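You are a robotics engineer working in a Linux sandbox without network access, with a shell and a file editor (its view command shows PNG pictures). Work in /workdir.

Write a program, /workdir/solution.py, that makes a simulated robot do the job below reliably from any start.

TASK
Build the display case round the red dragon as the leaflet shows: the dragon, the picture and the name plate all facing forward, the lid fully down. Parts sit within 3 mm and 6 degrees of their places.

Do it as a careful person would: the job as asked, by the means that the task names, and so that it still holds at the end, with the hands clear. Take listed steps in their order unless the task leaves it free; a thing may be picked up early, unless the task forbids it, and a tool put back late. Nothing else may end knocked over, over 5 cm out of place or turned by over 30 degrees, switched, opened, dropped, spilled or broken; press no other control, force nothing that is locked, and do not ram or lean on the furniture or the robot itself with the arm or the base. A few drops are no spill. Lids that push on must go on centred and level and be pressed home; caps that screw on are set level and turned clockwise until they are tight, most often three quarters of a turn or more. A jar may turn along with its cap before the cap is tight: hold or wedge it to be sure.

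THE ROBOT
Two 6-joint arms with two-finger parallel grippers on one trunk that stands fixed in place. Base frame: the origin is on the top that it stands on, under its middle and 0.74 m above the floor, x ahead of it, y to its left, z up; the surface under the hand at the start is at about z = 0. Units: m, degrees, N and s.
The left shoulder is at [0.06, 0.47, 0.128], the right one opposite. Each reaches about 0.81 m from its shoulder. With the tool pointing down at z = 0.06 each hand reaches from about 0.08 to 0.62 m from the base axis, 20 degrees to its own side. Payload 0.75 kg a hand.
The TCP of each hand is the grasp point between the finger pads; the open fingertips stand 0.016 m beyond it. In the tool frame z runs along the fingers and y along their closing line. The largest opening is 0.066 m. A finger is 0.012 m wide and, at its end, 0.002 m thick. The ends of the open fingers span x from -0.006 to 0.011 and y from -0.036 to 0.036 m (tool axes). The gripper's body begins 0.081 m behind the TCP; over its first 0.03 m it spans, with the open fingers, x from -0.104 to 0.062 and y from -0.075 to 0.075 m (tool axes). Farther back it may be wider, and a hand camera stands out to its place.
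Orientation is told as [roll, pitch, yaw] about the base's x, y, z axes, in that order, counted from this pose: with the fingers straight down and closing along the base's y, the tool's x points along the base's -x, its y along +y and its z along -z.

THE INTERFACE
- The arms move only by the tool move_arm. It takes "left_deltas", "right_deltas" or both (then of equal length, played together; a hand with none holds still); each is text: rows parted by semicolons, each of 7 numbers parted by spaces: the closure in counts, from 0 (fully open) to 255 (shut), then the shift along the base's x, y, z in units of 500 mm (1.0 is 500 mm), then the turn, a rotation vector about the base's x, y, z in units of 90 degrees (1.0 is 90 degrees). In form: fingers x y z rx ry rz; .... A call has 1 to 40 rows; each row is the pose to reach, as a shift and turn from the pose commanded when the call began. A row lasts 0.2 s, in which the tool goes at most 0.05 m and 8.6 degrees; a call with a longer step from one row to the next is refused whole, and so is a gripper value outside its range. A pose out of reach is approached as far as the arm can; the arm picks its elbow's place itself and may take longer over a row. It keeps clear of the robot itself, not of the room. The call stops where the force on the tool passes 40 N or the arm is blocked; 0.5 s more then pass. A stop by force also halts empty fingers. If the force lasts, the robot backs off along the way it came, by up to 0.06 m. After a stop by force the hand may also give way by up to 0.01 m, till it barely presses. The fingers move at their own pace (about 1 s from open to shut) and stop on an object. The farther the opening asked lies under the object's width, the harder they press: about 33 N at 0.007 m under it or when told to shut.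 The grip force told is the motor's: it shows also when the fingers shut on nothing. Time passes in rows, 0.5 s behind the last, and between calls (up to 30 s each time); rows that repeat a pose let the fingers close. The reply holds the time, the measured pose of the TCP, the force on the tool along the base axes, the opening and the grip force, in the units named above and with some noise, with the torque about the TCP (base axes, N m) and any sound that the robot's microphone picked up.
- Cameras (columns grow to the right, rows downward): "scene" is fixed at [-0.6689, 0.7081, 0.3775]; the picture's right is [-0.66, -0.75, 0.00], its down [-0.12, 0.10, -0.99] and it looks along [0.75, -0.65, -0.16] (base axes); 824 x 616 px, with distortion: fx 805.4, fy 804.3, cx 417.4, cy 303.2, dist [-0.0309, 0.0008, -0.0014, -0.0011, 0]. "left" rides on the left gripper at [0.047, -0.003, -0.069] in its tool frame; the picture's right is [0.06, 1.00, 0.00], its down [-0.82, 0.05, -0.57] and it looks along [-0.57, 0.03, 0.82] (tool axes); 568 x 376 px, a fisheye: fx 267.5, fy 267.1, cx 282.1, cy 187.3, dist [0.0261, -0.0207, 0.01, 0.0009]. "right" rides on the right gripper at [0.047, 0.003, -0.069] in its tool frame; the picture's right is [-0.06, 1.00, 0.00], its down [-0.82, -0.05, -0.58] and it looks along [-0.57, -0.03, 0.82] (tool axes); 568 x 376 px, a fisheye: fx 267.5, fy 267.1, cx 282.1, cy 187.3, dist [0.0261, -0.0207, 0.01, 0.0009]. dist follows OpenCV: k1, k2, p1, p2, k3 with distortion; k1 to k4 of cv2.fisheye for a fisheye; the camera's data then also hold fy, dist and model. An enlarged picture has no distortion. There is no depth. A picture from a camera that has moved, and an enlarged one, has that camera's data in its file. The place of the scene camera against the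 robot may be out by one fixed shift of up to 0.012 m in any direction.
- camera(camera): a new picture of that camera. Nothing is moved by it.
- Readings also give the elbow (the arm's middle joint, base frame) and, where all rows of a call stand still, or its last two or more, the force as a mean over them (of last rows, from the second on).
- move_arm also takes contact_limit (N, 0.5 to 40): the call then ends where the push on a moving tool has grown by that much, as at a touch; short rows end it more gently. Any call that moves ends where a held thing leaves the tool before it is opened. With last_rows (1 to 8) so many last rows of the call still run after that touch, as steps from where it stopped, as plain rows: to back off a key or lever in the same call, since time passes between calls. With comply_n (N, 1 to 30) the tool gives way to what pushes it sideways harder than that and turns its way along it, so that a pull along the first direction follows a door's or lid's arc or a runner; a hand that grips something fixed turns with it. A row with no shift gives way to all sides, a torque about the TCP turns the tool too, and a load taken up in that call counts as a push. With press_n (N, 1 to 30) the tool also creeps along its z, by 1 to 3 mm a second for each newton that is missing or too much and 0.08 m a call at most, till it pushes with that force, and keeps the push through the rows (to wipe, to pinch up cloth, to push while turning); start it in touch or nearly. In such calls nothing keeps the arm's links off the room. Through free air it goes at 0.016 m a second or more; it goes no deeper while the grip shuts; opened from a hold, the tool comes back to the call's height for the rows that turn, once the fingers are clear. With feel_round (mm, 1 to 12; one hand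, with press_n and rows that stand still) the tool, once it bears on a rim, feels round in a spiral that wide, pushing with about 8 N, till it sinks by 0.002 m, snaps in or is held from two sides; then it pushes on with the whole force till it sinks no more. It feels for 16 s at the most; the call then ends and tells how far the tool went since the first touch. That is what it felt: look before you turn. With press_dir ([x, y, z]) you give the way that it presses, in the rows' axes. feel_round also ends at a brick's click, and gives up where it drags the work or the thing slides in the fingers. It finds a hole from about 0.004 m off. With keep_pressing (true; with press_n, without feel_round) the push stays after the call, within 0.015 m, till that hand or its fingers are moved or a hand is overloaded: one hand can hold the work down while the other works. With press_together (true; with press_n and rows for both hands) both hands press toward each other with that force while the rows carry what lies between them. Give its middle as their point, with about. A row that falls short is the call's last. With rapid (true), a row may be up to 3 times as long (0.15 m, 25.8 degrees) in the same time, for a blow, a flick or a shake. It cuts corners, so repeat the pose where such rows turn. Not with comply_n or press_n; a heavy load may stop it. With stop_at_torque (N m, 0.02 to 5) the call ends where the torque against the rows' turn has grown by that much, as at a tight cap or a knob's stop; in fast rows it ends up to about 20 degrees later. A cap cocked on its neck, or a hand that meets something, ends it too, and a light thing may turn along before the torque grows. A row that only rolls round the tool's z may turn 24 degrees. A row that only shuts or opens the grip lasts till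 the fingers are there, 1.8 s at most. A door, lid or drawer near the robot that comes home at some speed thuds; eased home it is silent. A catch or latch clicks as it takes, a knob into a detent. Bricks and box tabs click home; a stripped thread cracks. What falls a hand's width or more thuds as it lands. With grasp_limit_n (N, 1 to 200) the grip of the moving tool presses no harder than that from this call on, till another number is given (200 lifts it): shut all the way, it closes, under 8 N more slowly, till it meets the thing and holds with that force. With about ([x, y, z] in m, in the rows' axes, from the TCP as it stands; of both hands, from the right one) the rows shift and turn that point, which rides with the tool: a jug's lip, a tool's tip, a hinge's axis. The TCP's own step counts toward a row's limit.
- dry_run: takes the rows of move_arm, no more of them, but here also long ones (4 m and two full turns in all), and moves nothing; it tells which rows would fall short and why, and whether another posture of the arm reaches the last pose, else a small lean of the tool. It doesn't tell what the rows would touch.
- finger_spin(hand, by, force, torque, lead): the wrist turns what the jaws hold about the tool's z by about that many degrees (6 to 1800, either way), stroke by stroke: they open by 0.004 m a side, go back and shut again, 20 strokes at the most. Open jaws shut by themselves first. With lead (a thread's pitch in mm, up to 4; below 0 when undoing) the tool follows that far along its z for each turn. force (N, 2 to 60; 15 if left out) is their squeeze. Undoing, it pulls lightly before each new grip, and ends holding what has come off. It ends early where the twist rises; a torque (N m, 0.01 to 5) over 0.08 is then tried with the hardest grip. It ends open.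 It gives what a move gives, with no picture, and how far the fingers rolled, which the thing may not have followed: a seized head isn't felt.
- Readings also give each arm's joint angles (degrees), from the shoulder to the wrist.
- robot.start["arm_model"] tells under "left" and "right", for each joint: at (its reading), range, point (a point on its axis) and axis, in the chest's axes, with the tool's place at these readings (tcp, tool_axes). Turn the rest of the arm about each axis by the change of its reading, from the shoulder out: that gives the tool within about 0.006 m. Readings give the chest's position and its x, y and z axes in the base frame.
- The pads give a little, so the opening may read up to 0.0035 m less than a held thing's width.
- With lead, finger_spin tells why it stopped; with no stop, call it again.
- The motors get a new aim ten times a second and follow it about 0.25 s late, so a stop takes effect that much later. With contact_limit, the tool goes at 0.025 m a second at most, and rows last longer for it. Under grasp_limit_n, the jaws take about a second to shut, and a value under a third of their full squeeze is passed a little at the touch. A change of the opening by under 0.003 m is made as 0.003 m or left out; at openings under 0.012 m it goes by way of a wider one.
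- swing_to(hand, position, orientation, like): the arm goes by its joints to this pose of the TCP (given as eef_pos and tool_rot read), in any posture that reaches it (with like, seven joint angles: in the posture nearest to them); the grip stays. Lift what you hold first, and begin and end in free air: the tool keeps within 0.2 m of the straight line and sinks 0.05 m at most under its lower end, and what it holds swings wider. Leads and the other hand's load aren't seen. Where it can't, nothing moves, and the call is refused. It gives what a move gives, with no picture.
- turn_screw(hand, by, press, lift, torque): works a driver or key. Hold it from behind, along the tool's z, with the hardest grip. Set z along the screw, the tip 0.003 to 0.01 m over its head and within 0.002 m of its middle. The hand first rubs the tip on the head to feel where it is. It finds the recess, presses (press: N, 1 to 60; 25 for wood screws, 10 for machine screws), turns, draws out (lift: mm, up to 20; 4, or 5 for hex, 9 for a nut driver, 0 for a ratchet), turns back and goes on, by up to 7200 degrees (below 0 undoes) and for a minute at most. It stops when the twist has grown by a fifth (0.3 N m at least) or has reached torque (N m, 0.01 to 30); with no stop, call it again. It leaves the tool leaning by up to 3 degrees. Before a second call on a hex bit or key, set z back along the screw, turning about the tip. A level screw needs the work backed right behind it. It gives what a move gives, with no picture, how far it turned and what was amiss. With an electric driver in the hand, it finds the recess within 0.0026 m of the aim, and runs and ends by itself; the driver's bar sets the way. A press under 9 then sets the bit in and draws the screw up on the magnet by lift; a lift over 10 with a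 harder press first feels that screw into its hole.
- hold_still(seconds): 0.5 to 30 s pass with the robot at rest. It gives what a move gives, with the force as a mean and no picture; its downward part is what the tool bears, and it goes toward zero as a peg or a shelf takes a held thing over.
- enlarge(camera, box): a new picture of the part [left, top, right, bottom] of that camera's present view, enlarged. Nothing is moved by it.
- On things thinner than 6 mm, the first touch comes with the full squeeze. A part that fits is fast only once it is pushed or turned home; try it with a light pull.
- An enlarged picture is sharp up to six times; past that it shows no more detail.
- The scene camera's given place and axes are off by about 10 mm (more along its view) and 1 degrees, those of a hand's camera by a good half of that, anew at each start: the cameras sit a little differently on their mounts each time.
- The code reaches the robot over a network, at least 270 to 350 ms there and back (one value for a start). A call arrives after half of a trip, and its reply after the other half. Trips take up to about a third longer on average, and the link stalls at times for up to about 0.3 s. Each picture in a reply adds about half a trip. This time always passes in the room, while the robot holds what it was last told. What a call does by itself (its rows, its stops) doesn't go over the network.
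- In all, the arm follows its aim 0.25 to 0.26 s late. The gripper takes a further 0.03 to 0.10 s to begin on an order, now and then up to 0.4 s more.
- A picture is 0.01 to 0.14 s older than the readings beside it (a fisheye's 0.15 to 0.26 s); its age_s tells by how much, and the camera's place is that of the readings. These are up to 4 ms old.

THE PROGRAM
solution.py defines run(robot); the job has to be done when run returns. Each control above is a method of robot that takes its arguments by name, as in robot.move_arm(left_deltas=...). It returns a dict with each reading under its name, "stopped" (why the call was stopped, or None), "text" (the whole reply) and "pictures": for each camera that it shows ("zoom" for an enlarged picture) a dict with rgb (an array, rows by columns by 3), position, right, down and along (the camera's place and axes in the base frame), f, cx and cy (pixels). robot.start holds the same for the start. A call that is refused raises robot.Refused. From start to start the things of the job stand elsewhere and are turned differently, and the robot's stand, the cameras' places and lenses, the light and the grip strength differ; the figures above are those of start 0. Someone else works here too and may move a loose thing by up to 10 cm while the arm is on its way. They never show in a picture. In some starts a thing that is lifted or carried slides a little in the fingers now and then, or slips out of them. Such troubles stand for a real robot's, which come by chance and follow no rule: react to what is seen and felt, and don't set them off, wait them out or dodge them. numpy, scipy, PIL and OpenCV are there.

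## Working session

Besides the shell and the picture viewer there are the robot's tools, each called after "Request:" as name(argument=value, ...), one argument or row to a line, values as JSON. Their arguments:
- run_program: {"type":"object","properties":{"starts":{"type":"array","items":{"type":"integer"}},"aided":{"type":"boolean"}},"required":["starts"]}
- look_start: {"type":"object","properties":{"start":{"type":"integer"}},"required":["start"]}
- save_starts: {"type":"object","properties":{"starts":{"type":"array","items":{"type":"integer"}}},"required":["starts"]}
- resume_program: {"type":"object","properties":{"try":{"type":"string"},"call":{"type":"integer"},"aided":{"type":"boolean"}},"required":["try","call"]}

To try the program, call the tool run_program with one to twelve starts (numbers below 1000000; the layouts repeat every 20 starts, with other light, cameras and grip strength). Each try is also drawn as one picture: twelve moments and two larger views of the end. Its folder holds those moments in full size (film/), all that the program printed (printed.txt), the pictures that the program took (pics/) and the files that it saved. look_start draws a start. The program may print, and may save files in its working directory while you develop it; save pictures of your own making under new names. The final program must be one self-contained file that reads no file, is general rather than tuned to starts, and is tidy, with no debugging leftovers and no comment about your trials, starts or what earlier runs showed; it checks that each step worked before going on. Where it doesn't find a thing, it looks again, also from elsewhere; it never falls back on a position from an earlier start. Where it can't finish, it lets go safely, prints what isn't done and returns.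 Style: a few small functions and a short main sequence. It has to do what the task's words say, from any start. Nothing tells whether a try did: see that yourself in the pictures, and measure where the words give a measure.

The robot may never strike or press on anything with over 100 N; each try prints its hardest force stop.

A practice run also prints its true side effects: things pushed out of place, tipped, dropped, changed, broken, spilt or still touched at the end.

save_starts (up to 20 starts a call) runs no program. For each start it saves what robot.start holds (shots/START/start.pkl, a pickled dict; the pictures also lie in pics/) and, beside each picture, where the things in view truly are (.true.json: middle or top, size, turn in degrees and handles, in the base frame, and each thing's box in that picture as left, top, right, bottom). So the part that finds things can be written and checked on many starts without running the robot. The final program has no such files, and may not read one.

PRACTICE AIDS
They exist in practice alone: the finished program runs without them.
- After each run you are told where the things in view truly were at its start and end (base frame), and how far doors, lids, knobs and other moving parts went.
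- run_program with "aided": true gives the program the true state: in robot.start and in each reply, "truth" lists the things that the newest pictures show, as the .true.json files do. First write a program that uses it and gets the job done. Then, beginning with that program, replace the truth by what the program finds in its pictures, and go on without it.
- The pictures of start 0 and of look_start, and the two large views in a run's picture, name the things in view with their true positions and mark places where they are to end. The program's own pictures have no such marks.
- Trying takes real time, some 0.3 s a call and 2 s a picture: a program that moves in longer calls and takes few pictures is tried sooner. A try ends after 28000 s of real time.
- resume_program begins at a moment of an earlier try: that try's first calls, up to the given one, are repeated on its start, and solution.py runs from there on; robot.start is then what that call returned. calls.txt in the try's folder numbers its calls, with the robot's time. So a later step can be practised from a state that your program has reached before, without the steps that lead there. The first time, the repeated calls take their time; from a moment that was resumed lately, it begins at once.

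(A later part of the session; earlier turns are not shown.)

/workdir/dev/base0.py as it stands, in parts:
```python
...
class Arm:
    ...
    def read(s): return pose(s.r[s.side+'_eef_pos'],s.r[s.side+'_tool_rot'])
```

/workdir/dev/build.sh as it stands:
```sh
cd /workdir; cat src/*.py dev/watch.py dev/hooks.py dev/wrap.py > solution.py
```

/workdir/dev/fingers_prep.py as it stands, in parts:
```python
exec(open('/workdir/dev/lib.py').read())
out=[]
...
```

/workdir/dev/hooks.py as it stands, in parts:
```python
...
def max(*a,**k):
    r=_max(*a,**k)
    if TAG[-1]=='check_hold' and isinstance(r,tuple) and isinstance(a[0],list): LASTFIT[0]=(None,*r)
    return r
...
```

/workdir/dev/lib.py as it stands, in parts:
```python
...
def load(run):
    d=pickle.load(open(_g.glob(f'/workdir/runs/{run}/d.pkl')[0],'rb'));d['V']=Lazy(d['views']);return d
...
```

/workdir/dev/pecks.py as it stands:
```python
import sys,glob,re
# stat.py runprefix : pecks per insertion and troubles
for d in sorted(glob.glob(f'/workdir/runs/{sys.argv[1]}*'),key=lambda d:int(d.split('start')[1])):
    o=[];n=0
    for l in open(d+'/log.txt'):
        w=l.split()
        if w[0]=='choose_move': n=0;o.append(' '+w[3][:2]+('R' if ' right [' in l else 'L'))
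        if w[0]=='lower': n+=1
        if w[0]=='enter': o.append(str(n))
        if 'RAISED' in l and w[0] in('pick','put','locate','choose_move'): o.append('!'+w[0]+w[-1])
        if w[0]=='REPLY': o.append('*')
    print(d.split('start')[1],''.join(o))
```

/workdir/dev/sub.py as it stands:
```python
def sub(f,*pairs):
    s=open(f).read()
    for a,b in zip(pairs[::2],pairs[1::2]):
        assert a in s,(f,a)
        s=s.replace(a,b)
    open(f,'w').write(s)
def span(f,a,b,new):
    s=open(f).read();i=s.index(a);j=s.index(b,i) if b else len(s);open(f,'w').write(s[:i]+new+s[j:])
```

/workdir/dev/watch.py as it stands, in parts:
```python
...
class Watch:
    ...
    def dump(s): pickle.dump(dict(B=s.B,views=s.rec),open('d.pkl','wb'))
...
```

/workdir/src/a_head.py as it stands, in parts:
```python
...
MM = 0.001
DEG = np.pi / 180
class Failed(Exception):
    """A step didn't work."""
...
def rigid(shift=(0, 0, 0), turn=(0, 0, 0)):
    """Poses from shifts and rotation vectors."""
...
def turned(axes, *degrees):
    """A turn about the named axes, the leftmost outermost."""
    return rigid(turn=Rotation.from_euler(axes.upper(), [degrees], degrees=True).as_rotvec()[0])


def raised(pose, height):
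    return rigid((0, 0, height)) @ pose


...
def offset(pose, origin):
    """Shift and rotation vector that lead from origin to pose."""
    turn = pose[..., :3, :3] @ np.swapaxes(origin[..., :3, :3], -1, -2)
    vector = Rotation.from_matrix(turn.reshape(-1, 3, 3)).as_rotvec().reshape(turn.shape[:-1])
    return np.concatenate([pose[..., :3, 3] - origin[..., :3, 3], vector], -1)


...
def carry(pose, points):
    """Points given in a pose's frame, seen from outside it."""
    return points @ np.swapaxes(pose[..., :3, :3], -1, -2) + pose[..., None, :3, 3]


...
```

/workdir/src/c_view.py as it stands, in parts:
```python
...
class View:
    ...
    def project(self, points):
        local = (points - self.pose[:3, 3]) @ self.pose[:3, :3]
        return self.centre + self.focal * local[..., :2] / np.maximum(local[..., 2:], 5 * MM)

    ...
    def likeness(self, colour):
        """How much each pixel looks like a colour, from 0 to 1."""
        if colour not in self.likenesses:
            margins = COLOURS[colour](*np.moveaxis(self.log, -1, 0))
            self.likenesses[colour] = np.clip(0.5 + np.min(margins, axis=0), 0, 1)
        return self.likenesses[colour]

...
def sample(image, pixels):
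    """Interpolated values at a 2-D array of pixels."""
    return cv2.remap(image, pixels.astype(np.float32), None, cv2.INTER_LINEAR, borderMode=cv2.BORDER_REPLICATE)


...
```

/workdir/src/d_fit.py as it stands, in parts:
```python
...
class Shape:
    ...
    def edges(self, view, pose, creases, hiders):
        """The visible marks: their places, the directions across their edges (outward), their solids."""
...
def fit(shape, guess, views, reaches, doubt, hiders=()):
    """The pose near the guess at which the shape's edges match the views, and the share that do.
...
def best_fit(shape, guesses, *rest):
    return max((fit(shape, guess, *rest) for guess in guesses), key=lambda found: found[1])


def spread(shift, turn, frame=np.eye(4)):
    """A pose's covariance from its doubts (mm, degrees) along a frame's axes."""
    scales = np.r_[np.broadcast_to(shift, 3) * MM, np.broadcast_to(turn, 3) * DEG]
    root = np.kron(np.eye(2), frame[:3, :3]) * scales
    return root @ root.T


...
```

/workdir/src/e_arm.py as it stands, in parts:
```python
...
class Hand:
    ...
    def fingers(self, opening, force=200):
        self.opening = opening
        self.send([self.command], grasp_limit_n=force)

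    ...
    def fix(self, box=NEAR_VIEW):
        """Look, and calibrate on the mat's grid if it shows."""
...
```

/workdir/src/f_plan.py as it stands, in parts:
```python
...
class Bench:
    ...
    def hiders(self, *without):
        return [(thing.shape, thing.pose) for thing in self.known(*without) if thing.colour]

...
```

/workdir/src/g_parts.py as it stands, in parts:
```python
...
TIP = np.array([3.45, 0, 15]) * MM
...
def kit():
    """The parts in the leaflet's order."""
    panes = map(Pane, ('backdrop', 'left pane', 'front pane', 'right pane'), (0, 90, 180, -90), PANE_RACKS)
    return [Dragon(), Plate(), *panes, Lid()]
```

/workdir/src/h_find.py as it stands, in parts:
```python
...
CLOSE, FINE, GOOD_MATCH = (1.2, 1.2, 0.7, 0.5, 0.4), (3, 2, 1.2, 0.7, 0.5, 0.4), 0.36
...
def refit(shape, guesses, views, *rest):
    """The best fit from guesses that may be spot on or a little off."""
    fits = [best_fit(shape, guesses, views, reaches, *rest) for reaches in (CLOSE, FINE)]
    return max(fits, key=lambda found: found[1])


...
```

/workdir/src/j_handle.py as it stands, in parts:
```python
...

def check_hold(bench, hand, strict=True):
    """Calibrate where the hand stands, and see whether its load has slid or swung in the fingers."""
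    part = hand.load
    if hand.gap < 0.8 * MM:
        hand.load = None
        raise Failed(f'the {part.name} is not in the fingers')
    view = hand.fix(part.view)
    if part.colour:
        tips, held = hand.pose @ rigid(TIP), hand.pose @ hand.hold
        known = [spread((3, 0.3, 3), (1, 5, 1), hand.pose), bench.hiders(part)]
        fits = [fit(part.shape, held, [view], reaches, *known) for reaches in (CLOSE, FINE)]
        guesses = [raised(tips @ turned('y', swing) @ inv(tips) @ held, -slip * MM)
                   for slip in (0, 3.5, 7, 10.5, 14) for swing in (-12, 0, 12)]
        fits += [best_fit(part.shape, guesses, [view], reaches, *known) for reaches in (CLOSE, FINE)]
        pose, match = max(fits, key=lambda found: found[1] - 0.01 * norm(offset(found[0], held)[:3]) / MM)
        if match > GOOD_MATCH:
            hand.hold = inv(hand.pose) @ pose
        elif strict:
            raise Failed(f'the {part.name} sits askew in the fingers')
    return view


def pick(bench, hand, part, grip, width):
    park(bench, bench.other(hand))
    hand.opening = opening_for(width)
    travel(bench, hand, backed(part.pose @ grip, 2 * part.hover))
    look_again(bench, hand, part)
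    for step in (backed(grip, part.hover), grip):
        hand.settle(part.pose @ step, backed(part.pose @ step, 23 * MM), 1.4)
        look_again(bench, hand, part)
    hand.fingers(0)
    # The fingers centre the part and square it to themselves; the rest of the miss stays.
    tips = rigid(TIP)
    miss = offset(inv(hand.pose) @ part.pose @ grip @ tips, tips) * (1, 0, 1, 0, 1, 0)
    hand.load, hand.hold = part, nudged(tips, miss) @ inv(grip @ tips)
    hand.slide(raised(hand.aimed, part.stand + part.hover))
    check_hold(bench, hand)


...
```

View /tmp/a.png

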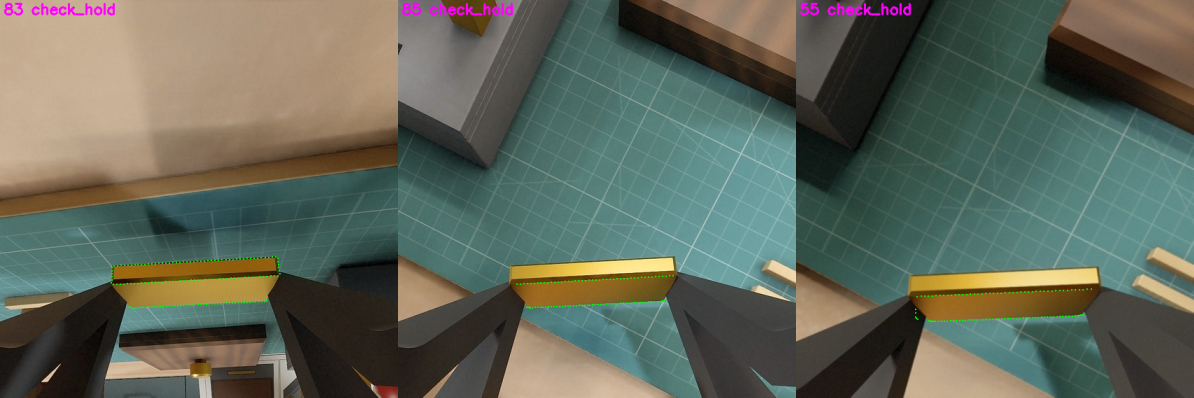

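```bash
cd /workdir; cat > dev/holds.py <<'E'
exec(open('/workdir/dev/lib.py').read())
K={p.name:p for p in kit()};cen={'drag':(.72,-.9,40.5),'name':(0,0,12),'lid':(0,0,16.5)}
def spill_(part,view,pose):
    p,a,_=part.shape.edges(view,pose,False,view.hiders)
    if not len(p): return 1
    return sample(view.likeness(part.colour),view.project(p+1.5*MM*a)[None]).mean()
for f in sorted(sum((_g.glob(f'/workdir/runs/{a}*/d.pkl') for a in sys.argv[1:]),[])):
    r=f.split('/')[-2];d=load(r)
    for k,i in enumerate(d['views']):
        if i.get('tag')!='check_hold' or 'ppose' not in i or not K[i['part']].colour: continue
        part=K[i['part']];held=i['tool']@i['hold'];o=offset(i['ppose'],held)
        if norm(o[:3])<1.5*MM and norm(o[3:])<4*DEG: continue
        v=d['V'][k];T=[t for t in i['truth'] if i['part'][-3:] in t['name']]
        if not T: continue
        def err(p):
            c=carry(p,np.array([cen[i['part'][:4]]])*MM)[0];return norm(T[0]['centre']-d['B']-c)/MM
        S=spread((3,.3,3),(1,5,1),i['tool'])
        a,ma=refit(part.shape,[held],[v],S);b,mb=fit(part.shape,i['ppose'],[v],(.4,),S)
        print(r,k,i['part'][:4],f'move {norm(o[:3])/MM:.1f}mm {norm(o[3:])/DEG:.0f}d | near m{ma:.2f} e{err(a):.1f} s{spill_(part,v,a):.2f} | chosen m{mb:.2f} e{err(b):.1f} s{spill_(part,v,b):.2f}','BAD' if err(b)>2.2 and err(b)>err(a)+1 else '')
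E
(python3 dev/holds.py 025 027 > /tmp/o1 & python3 dev/holds.py 029 031 041 042 > /tmp/o2; wait); cat /tmp/o1 /tmp/o2 | sed 's/_start/:/'
```

```text
025:0 43 name move 3.1mm 1d | near m0.95 e0.5 s0.00 | chosen m0.95 e0.5 s0.00 
025:1 42 name move 1.3mm 28d | near m0.83 e1.4 s0.02 | chosen m0.86 e6.1 s0.08 BAD
025:11 40 name move 2.1mm 3d | near m0.92 e1.3 s0.01 | chosen m0.92 e1.3 s0.01 
025:11 76 name move 5.5mm 4d | near m0.91 e0.8 s0.00 | chosen m0.91 e0.8 s0.00 
025:11 88 name move 4.7mm 16d | near m0.88 e0.7 s0.00 | chosen m0.93 e4.6 s0.45 BAD
025:11 169 lid move 3.3mm 0d | near m0.66 e0.6 s0.02 | chosen m0.66 e0.6 s0.02 
025:11 170 lid move 3.5mm 0d | near m0.67 e0.8 s0.01 | chosen m0.67 e0.8 s0.01 
025:3 41 drag move 3.5mm 4d | near m0.78 e0.7 s0.42 | chosen m0.79 e0.7 s0.42 
025:3 46 drag move 2.5mm 3d | near m0.75 e0.2 s0.34 | chosen m0.76 e0.2 s0.34 
025:4 47 name move 3.7mm 3d | near m0.43 e26.8 s0.33 | chosen m0.53 e22.8 s0.37 
025:5 90 lid move 5.1mm 0d | near m0.64 e0.9 s0.00 | chosen m0.77 e0.6 s0.00 
025:7 47 name move 1.0mm 4d | near m0.91 e1.6 s0.01 | chosen m0.90 e1.6 s0.01 
027:20 93 lid move 4.6mm 0d | near m0.85 e0.5 s0.02 | chosen m0.85 e0.5 s0.02 
027:30 37 drag move 1.8mm 2d | near m0.66 e0.9 s0.22 | chosen m0.65 e0.8 s0.23 
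027:4 36 drag move 2.5mm 4d | near m0.77 e0.6 s0.43 | chosen m0.77 e0.6 s0.43 
029:11 54 name move 4.4mm 16d | near m0.84 e3.0 s0.00 | chosen m0.92 e5.2 s0.40 BAD
029:11 79 name move 2.3mm 1d | near m0.89 e0.8 s0.00 | chosen m0.90 e1.7 s0.00 
029:11 140 lid move 2.7mm 2d | near m0.73 e0.2 s0.01 | chosen m0.73 e0.2 s0.01 
029:13 43 drag move 7.3mm 9d | near m0.79 e0.4 s0.44 | chosen m0.79 e0.4 s0.44 
029:13 111 lid move 5.3mm 0d | near m0.86 e0.9 s0.00 | chosen m0.86 e0.9 s0.00 
029:14 44 name move 15.4mm 9d | near m0.36 e28.7 s0.01 | chosen m0.49 e11.1 s0.34 
029:14 57 name move 2.4mm 0d | near m0.95 e0.5 s0.00 | chosen m0.95 e0.5 s0.00 
029:14 105 lid move 3.4mm 0d | near m0.82 e0.3 s0.00 | chosen m0.82 e0.3 s0.00 
029:23 35 drag move 2.9mm 4d | near m0.80 e0.6 s0.44 | chosen m0.81 e0.6 s0.44 
029:23 95 lid move 2.6mm 1d | near m0.76 e1.7 s0.00 | chosen m0.76 e1.7 s0.00 
029:23 96 lid move 1.7mm 2d | near m0.74 e0.8 s0.00 | chosen m0.74 e0.8 s0.00 
029:8 37 drag move 2.1mm 3d | near m0.80 e0.1 s0.43 | chosen m0.80 e0.1 s0.43 
031:105 39 drag move 3.4mm 4d | near m0.74 e1.2 s0.34 | chosen m0.74 e1.2 s0.34 
041:105 39 drag move 3.6mm 4d | near m0.77 e0.1 s0.31 | chosen m0.77 e0.1 s0.31 
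041:105 60 name move 2.2mm 0d | near m0.94 e0.4 s0.00 | chosen m0.94 e0.4 s0.00 
041:13 37 drag move 4.4mm 5d | near m0.79 e0.8 s0.49 | chosen m0.79 e0.8 s0.49 
041:13 46 name move 2.6mm 2d | near m0.93 e0.7 s0.03 | chosen m0.92 e0.7 s0.03 
041:13 55 name move 1.6mm 4d | near m0.85 e1.7 s0.00 | chosen m0.86 e1.8 s0.00 
041:13 68 name move 3.9mm 1d | near m0.83 e1.8 s0.02 | chosen m0.85 e3.2 s0.02 BAD
041:13 79 name move 7.2mm 18d | near m0.89 e5.7 s0.05 | chosen m0.92 e5.0 s0.31 
041:13 80 name move 8.8mm 13d | near m0.58 e4.9 s0.41 | chosen m0.93 e8.2 s0.07 BAD
041:14 54 name move 1.5mm 2d | near m0.90 e0.8 s0.00 | chosen m0.90 e0.8 s0.00 
041:4 53 name move 1.0mm 8d | near m0.82 e2.5 s0.01 | chosen m0.89 e2.0 s0.01 
041:4 54 name move 1.7mm 1d | near m0.89 e2.4 s0.00 | chosen m0.89 e2.4 s0.00 
041:4 76 name move 2.3mm 3d | near m0.93 e1.7 s0.00 | chosen m0.92 e1.7 s0.00 
041:7 45 name move 1.5mm 4d | near m0.91 e1.8 s0.00 | chosen m0.93 e0.7 s0.00 
041:7 55 name move 0.5mm 6d | near m0.88 e0.2 s0.00 | chosen m0.88 e0.5 s0.00 
042:105 41 drag move 7.3mm 9d | near m0.42 e2.2 s0.27 | chosen m0.73 e0.4 s0.14 
042:12 38 drag move 1.6mm 2d | near m0.61 e0.7 s0.12 | chosen m0.61 e0.7 s0.12 
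042:13 61 name move 0.2mm 7d | near m0.85 e1.0 s0.04 | chosen m0.86 e1.1 s0.04 
042:13 84 name move 3.4mm 17d | near m0.88 e0.8 s0.00 | chosen m0.92 e4.7 s0.36 BAD
042:13 95 name move 0.7mm 5d | near m0.88 e1.7 s0.00 | chosen m0.87 e1.8 s0.00 
042:13 108 name move 3.4mm 1d | near m0.84 e1.7 s0.00 | chosen m0.85 e1.7 s0.00 
042:13 119 name move 6.6mm 17d | near m0.83 e1.1 s0.01 | chosen m0.93 e4.7 s0.37 BAD
042:13 120 name move 3.0mm 4d | near m0.88 e4.6 s0.30 | chosen m0.87 e4.6 s0.30 
042:13 133 name move 6.8mm 16d | near m0.85 e1.2 s0.01 | chosen m0.91 e5.1 s0.38 BAD
042:13 134 name move 7.0mm 17d | near m0.91 e4.6 s0.39 | chosen m0.94 e1.3 s0.00 
042:14 45 name move 3.4mm 7d | near m0.74 e1.7 s0.10 | chosen m0.81 e2.6 s0.05 
042:3 41 drag move 17.9mm 17d | near m0.23 e6.1 s0.42 | chosen m0.77 e0.7 s0.40 
042:3 73 name move 1.6mm 1d | near m0.85 e1.7 s0.00 | chosen m0.84 e1.7 s0.00 
042:3 74 name move 7.1mm 2d | near m0.79 e2.2 s0.00 | chosen m0.81 e3.6 s0.00 BAD
042:3 75 name move 2.6mm 1d | near m0.80 e2.1 s0.00 | chosen m0.82 e6.2 s0.15 BAD
042:3 98 name move 2.8mm 3d | near m0.87 e0.5 s0.01 | chosen m0.87 e0.5 s0.01 
042:4 35 drag move 1.9mm 2d | near m0.78 e0.4 s0.41 | chosen m0.78 e0.4 s0.41 
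042:4 54 name move 20.1mm 7d | near m0.10 e22.5 s0.34 | chosen m0.83 e0.7 s0.01 
042:4 64 name move 1.5mm 11d | near m0.83 e1.9 s0.02 | chosen m0.86 e3.4 s0.03 BAD
042:4 77 name move 3.5mm 13d | near m0.87 e1.4 s0.00 | chosen m0.90 e4.5 s0.34 BAD
042:4 113 name move 6.3mm 0d | near m0.95 e0.4 s0.01 | chosen m0.95 e0.4 s0.01 
```

```bash
cd /workdir && python3 - <<'E'
s=open('dev/holds.py').read()
i=s.index("        a,ma=refit")
s=s[:i]+'''        tips=i['tool']@rigid(TIP);fits=[fit(part.shape,held,[v],R,S) for R in (CLOSE,FINE)]
        G=[raised(tips@turned('y',w)@inv(tips)@held,-q*MM) for q in (0,3.5,7,10.5,14) for w in (-12,0,12)]
        fits+=[best_fit(part.shape,G,[v],R,S) for R in (CLOSE,FINE)]
        OUT.append((r,k,i['part'][:4],[(m,norm(offset(p,held)[:3])/MM,norm(offset(p,held)[3:])/DEG,err(p)) for p,m in fits]))
pickle.dump(OUT,open(f'/tmp/holds{sys.argv[1]}.pkl','wb'))
'''
open('dev/holds2.py','w').write(s.replace('K={','OUT=[];K={'))
E
(python3 dev/holds2.py 025 027 029 031 041 & python3 dev/holds2.py 042; wait); python3 - <<'E'
import pickle,numpy as np
D=pickle.load(open('/tmp/holds025.pkl','rb'))+pickle.load(open('/tmp/holds042.pkl','rb'))
for a,b,c in ((.01,0,9),(.03,0,.13),(.02,.01,.13),(.015,.015,.15),(.01,.01,.15),(.01,.02,.15),(.03,.01,.15),(.02,.02,.15)):
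    bad=[];E=[]
    for r,k,n,F in D:
        f=max(F,key=lambda f:f[0]-min(a*f[1]+b*f[2],c));e=f[3]-min(x[3] for x in F);E.append(min(e,5))
        if e>1: bad.append(f'{r[:3]}:{r[9:]}/{k}{n[0]}{e:.1f}')
    print(a,b,c,round(np.mean(E),2),*bad)
E
```

```text
0.01 0 9 0.73 025:1/42n4.8 025:11/88n4.3 029:11/54n3.9 041:13/68n1.4 041:13/80n7.2 042:13/119n3.8 042:13/120n3.6 042:13/133n4.3 042:13/134n3.3 042:3/74n1.3 042:3/75n3.6 042:4/64n1.6 042:4/77n3.0
0.03 0 0.13 0.58 025:1/42n4.8 029:11/54n3.9 041:13/80n7.2 042:13/120n3.6 042:13/134n3.3 042:3/74n3.2 042:3/75n3.6 042:3/98n7.3 042:4/64n1.5
0.02 0.01 0.13 0.44 029:11/54n1.1 041:13/80n7.2 041:7/45n1.2 042:13/120n3.6 042:13/134n3.3 042:3/74n3.2 042:3/75n3.6 042:3/98n7.3
0.015 0.015 0.15 0.34 029:11/54n1.1 041:13/80n7.2 041:7/45n1.2 042:13/120n3.6 042:13/134n3.3 042:3/74n1.3 042:3/75n3.6
0.01 0.01 0.15 0.46 029:11/54n2.9 041:13/68n1.4 041:13/80n7.2 041:7/45n1.2 042:13/119n4.1 042:13/120n3.6 042:13/134n3.3 042:3/74n1.3 042:3/75n3.6
0.01 0.02 0.15 0.46 029:11/54n2.9 041:13/68n1.4 041:13/80n7.2 041:7/45n1.2 042:13/119n4.1 042:13/120n3.6 042:13/134n3.3 042:3/74n1.3 042:3/75n3.6
0.03 0.01 0.15 0.39 029:11/54n1.1 041:13/80n7.2 041:7/45n1.2 042:13/134n3.3 042:3/74n3.2 042:3/75n3.6 042:3/98n7.3
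0.02 0.02 0.15 0.38 029:11/54n1.1 041:13/80n7.2 041:7/45n1.2 042:13/134n3.3 042:3/74n3.2 042:3/75n3.6 042:3/98n7.3
```

```bash
cd /workdir && python3 - <<'E'
exec(open('dev/sub.py').read())
span('src/j_handle.py','def check_hold(','def pick(','''def fit_load(bench, hand, view):
    """The pose and match of the part in the fingers; the farther it seems to have slid, the better it must match."""
    shape, tips, held = hand.load.shape, hand.pose @ rigid(TIP), hand.pose @ hand.hold
    known = [spread((3, 0.3, 3), (1, 5, 1), hand.pose), bench.hiders(hand.load)]
    slid = [raised(tips @ turned('y', swing) @ inv(tips) @ held, -slip * MM)
            for slip in (0, 3.5, 7, 10.5, 14) for swing in (-12, 0, 12)]

    def credit(found):
        move = offset(found[0], held)
        return found[1] - 0.015 * min(norm(move[:3]) / MM + norm(move[3:]) / DEG, 10)

    return max([best_fit(shape, guesses, [view], reaches, *known)
                for guesses in ([held], slid) for reaches in (CLOSE, FINE)], key=credit)


def check_hold(bench, hand, strict=True):
    """Calibrate where the hand stands, and see whether its load has slid or swung in the fingers."""
    part = hand.load
    if hand.gap < 0.8 * MM:
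        hand.load = None
        raise Failed(f'the {part.name} is not in the fingers')
    view = hand.fix(part.view)
    if part.colour:
        pose, match = fit_load(bench, hand, view)
        if match > GOOD_MATCH:
            hand.hold = inv(hand.pose) @ pose
        elif strict:
            raise Failed(f'the {part.name} sits askew in the fingers')
    return view


''')
E
awk 'length>120{print FILENAME": "FNR": "length}' src/*.py; sh dev/build.sh
```

```text
(no output)
```

Request:
run_program(
  starts=[105,11,1,3,17,18],
  aided=true,
)

```text
start 105: the program ran to its end; ended at 813 s after 488 calls; force stops 0; side effects: none; picture: runs/043_start105/film.png
truly, at the start (base frame, m): dragon figurine middle [0.29, -0.32, 0.014], turned 174.0 degrees; name plate middle [0.206, -0.162, 0.02], turned -90.0 degrees; backdrop panel middle [0.379, 0.23, 0.058], turned -90.0 degrees; acrylic pane middle [0.319, 0.23, 0.058], turned -90.0 degrees; acrylic pane middle [0.259, 0.23, 0.058], turned -90.0 degrees; acrylic pane middle [0.199, 0.23, 0.058], turned -90.0 degrees; case lid middle [0.345, -0.14, 0.025], turned -90.0 degrees; case plinth middle [0.286, 0.045, 0.073], turned -90.0 degrees; work board middle [0.29, 0.045, 0.016], turned -90.0 degrees; display case leaflet middle [0.55, 0.045, 0.133], turned -90.0 degrees
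truly, at the end (base frame, m): dragon figurine middle [0.301, 0.045, 0.075], turned -90.0 degrees; name plate middle [0.224, 0.045, 0.043], turned -90.0 degrees; backdrop panel middle [0.35, 0.045, 0.088], turned -90.0 degrees; acrylic pane middle [0.3, 0.095, 0.088], turned -180.0 degrees; acrylic pane middle [0.25, 0.046, 0.088], turned 90.0 degrees; acrylic pane middle [0.3, -0.004, 0.088], turned -180.0 degrees; case lid middle [0.3, 0.046, 0.147], turned 90.0 degrees
The display case is built.

start 11: the program ran to its end; ended at 967 s after 637 calls; force stops 0; side effects: none; picture: runs/043_start11/film.png
truly, at the start (base frame, m): dragon figurine middle [0.116, -0.228, 0.049], turned -46.0 degrees; name plate middle [0.081, -0.013, 0.008], turned -117.0 degrees; backdrop panel middle [0.329, 0.18, 0.058], turned -90.0 degrees; acrylic pane middle [0.269, 0.18, 0.058], turned -90.0 degrees; acrylic pane middle [0.209, 0.18, 0.058], turned -90.0 degrees; acrylic pane middle [0.149, 0.18, 0.058], turned -90.0 degrees; case lid middle [0.295, -0.19, 0.025], turned -90.0 degrees; display case leaflet middle [0.503, -0.071, 0.133], turned -89.0 degrees; case plinth middle [0.236, -0.005, 0.073], turned -90.0 degrees; work board middle [0.24, -0.005, 0.016], turned -90.0 degrees
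truly, at the end (base frame, m): dragon figurine middle [0.251, -0.006, 0.075], turned -90.0 degrees; name plate middle [0.174, -0.004, 0.043], turned -90.0 degrees; backdrop panel middle [0.3, -0.005, 0.088], turned -90.0 degrees; acrylic pane middle [0.25, 0.045, 0.088], turned 180.0 degrees; acrylic pane middle [0.2, -0.004, 0.088], turned -90.0 degrees; acrylic pane middle [0.25, -0.054, 0.088], turned 180.0 degrees; case lid middle [0.25, -0.004, 0.147], turned 90.0 degrees
The display case is built.

start 1: the program ran to its end; ended at 803 s after 508 calls; force stops 0; side effects: none; picture: runs/043_start1/film.png
truly, at the start (base frame, m): dragon figurine middle [0.202, -0.053, 0.049], turned -61.0 degrees; name plate middle [0.127, 0.058, 0.008], turned 63.0 degrees; backdrop panel middle [0.379, 0.28, 0.058], turned -90.0 degrees; acrylic pane middle [0.319, 0.28, 0.058], turned -90.0 degrees; acrylic pane middle [0.259, 0.28, 0.058], turned -90.0 degrees; acrylic pane middle [0.199, 0.28, 0.058], turned -90.0 degrees; case lid middle [0.345, -0.09, 0.025], turned -90.0 degrees; case plinth middle [0.286, 0.095, 0.073], turned -90.0 degrees; work board middle [0.29, 0.095, 0.016], turned -90.0 degrees; display case leaflet middle [0.557, 0.113, 0.133], turned -91.0 degrees
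truly, at the end (base frame, m): dragon figurine middle [0.301, 0.094, 0.075], turned -90.0 degrees; name plate middle [0.224, 0.095, 0.043], turned -90.0 degrees; backdrop panel middle [0.35, 0.095, 0.088], turned -90.0 degrees; acrylic pane middle [0.3, 0.145, 0.088], turned 0.0 degrees; acrylic pane middle [0.25, 0.095, 0.088], turned 90.0 degrees; acrylic pane middle [0.3, 0.045, 0.088], turned -180.0 degrees; case lid middle [0.3, 0.095, 0.147], turned -90.0 degrees; case plinth middle [0.286, 0.095, 0.073], turned -90.0 degrees; work board middle [0.29, 0.095, 0.016], turned -90.0 degrees
The display case is built.

start 3: the program ran to its end; ended at 733 s after 500 calls; force stops 0; side effects: none; picture: runs/043_start3/film.png
truly, at the start (base frame, m): dragon figurine middle [0.203, -0.027, 0.049], turned 2.0 degrees; name plate middle [0.254, -0.161, 0.02], turned -117.0 degrees; backdrop panel middle [0.429, 0.18, 0.058], turned -90.0 degrees; acrylic pane middle [0.369, 0.18, 0.058], turned -90.0 degrees; acrylic pane middle [0.309, 0.18, 0.058], turned -90.0 degrees; acrylic pane middle [0.249, 0.18, 0.058], turned -90.0 degrees; case lid middle [0.395, -0.19, 0.025], turned -90.0 degrees; case plinth middle [0.336, -0.005, 0.073], turned -90.0 degrees; work board middle [0.34, -0.005, 0.016], turned -90.0 degrees; display case leaflet middle [0.6, -0.005, 0.133], turned -90.0 degrees
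truly, at the end (base frame, m): dragon figurine middle [0.352, -0.006, 0.075], turned -90.0 degrees; name plate middle [0.274, -0.005, 0.043], turned -90.0 degrees; backdrop panel middle [0.401, -0.005, 0.088], turned -90.0 degrees; acrylic pane middle [0.35, 0.045, 0.088], turned 0.0 degrees; acrylic pane middle [0.301, -0.005, 0.088], turned -90.0 degrees; acrylic pane middle [0.351, -0.055, 0.088], turned -180.0 degrees; case lid middle [0.35, -0.005, 0.147], turned -180.0 degrees
The display case is built.

start 17: the program ran to its end; ended at 738 s after 471 calls; force stops 0; side effects: none; picture: runs/043_start17/film.png
truly, at the start (base frame, m): dragon figurine middle [0.103, -0.027, 0.049], turned -83.0 degrees; name plate middle [0.114, 0.115, 0.02], turned -143.0 degrees; backdrop panel middle [0.329, 0.23, 0.058], turned -90.0 degrees; acrylic pane middle [0.269, 0.23, 0.058], turned -90.0 degrees; acrylic pane middle [0.209, 0.23, 0.058], turned -90.0 degrees; acrylic pane middle [0.149, 0.23, 0.058], turned -90.0 degrees; case lid middle [0.264, -0.099, 0.025], turned 0.0 degrees; display case leaflet middle [0.499, 0.062, 0.133], turned -88.0 degrees; case plinth middle [0.236, 0.045, 0.073], turned -90.0 degrees; work board middle [0.24, 0.045, 0.016], turned -90.0 degrees
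truly, at the end (base frame, m): dragon figurine middle [0.25, 0.043, 0.075], turned -90.0 degrees; name plate middle [0.174, 0.045, 0.043], turned -90.0 degrees; backdrop panel middle [0.3, 0.045, 0.088], turned -90.0 degrees; acrylic pane middle [0.25, 0.094, 0.088], turned -180.0 degrees; acrylic pane middle [0.2, 0.045, 0.088], turned -90.0 degrees; acrylic pane middle [0.25, -0.006, 0.088], turned 0.0 degrees; case lid middle [0.25, 0.045, 0.147], turned -180.0 degrees
The display case is built.

start 18: the program ran to its end; ended at 775 s after 530 calls; force stops 0; side effects: none; picture: runs/043_start18/film.png
truly, at the start (base frame, m): dragon figurine middle [0.145, -0.146, 0.049], turned 178.0 degrees; name plate middle [0.116, -0.076, 0.02], turned -38.0 degrees; backdrop panel middle [0.329, 0.18, 0.058], turned -90.0 degrees; acrylic pane middle [0.269, 0.18, 0.058], turned -90.0 degrees; acrylic pane middle [0.209, 0.18, 0.058], turned -90.0 degrees; acrylic pane middle [0.149, 0.18, 0.058], turned -90.0 degrees; case lid middle [0.315, -0.211, 0.025], turned 77.0 degrees; case plinth middle [0.236, -0.005, 0.073], turned -90.0 degrees; display case leaflet middle [0.5, -0.005, 0.133], turned -90.0 degrees; work board middle [0.24, -0.005, 0.016], turned -90.0 degrees
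truly, at the end (base frame, m): dragon figurine middle [0.251, -0.006, 0.075], turned -90.0 degrees; name plate middle [0.174, -0.005, 0.043], turned -90.0 degrees; backdrop panel middle [0.301, -0.005, 0.088], turned -90.0 degrees; acrylic pane middle [0.251, 0.045, 0.088], turned 180.0 degrees; acrylic pane middle [0.201, -0.005, 0.088], turned -90.0 degrees; acrylic pane middle [0.25, -0.055, 0.088], turned 180.0 degrees; case lid middle [0.251, -0.005, 0.147], turned 0.0 degrees
The display case is built.
```

```bash
cd /workdir && cat src/*.py > solution.py; R=$(ls runs | tail -1 | cut -c1-3); echo $R; python3 dev/pecks.py $R
```

```text
043
1  drL1 naR naR2 baL2 leL2 frL2 riL2 liL2
3  drR1 naR1 baL2 leL3 frL2 riR4 liR1
11  drR3 naR naR naR1 baL2 leL2 frL8 riR2 liR2
17  drL1 naL4 baL2 leL2 frL3 riL2 liR1
18  drR1 naR2 baL2 leL2 frL7 riR2 liR1
105  drR1 naR1 baL2 leL2 frL2 riL2 liR1
```

```bash
cd /workdir && cat src/*.py > solution.py && cp solution.py bak/final_B.py && cp -r src bak/src_B; grep -c "truth\|open(\|pickle" solution.py; wc -l solution.py
```

```text
0
1419 solution.py
```

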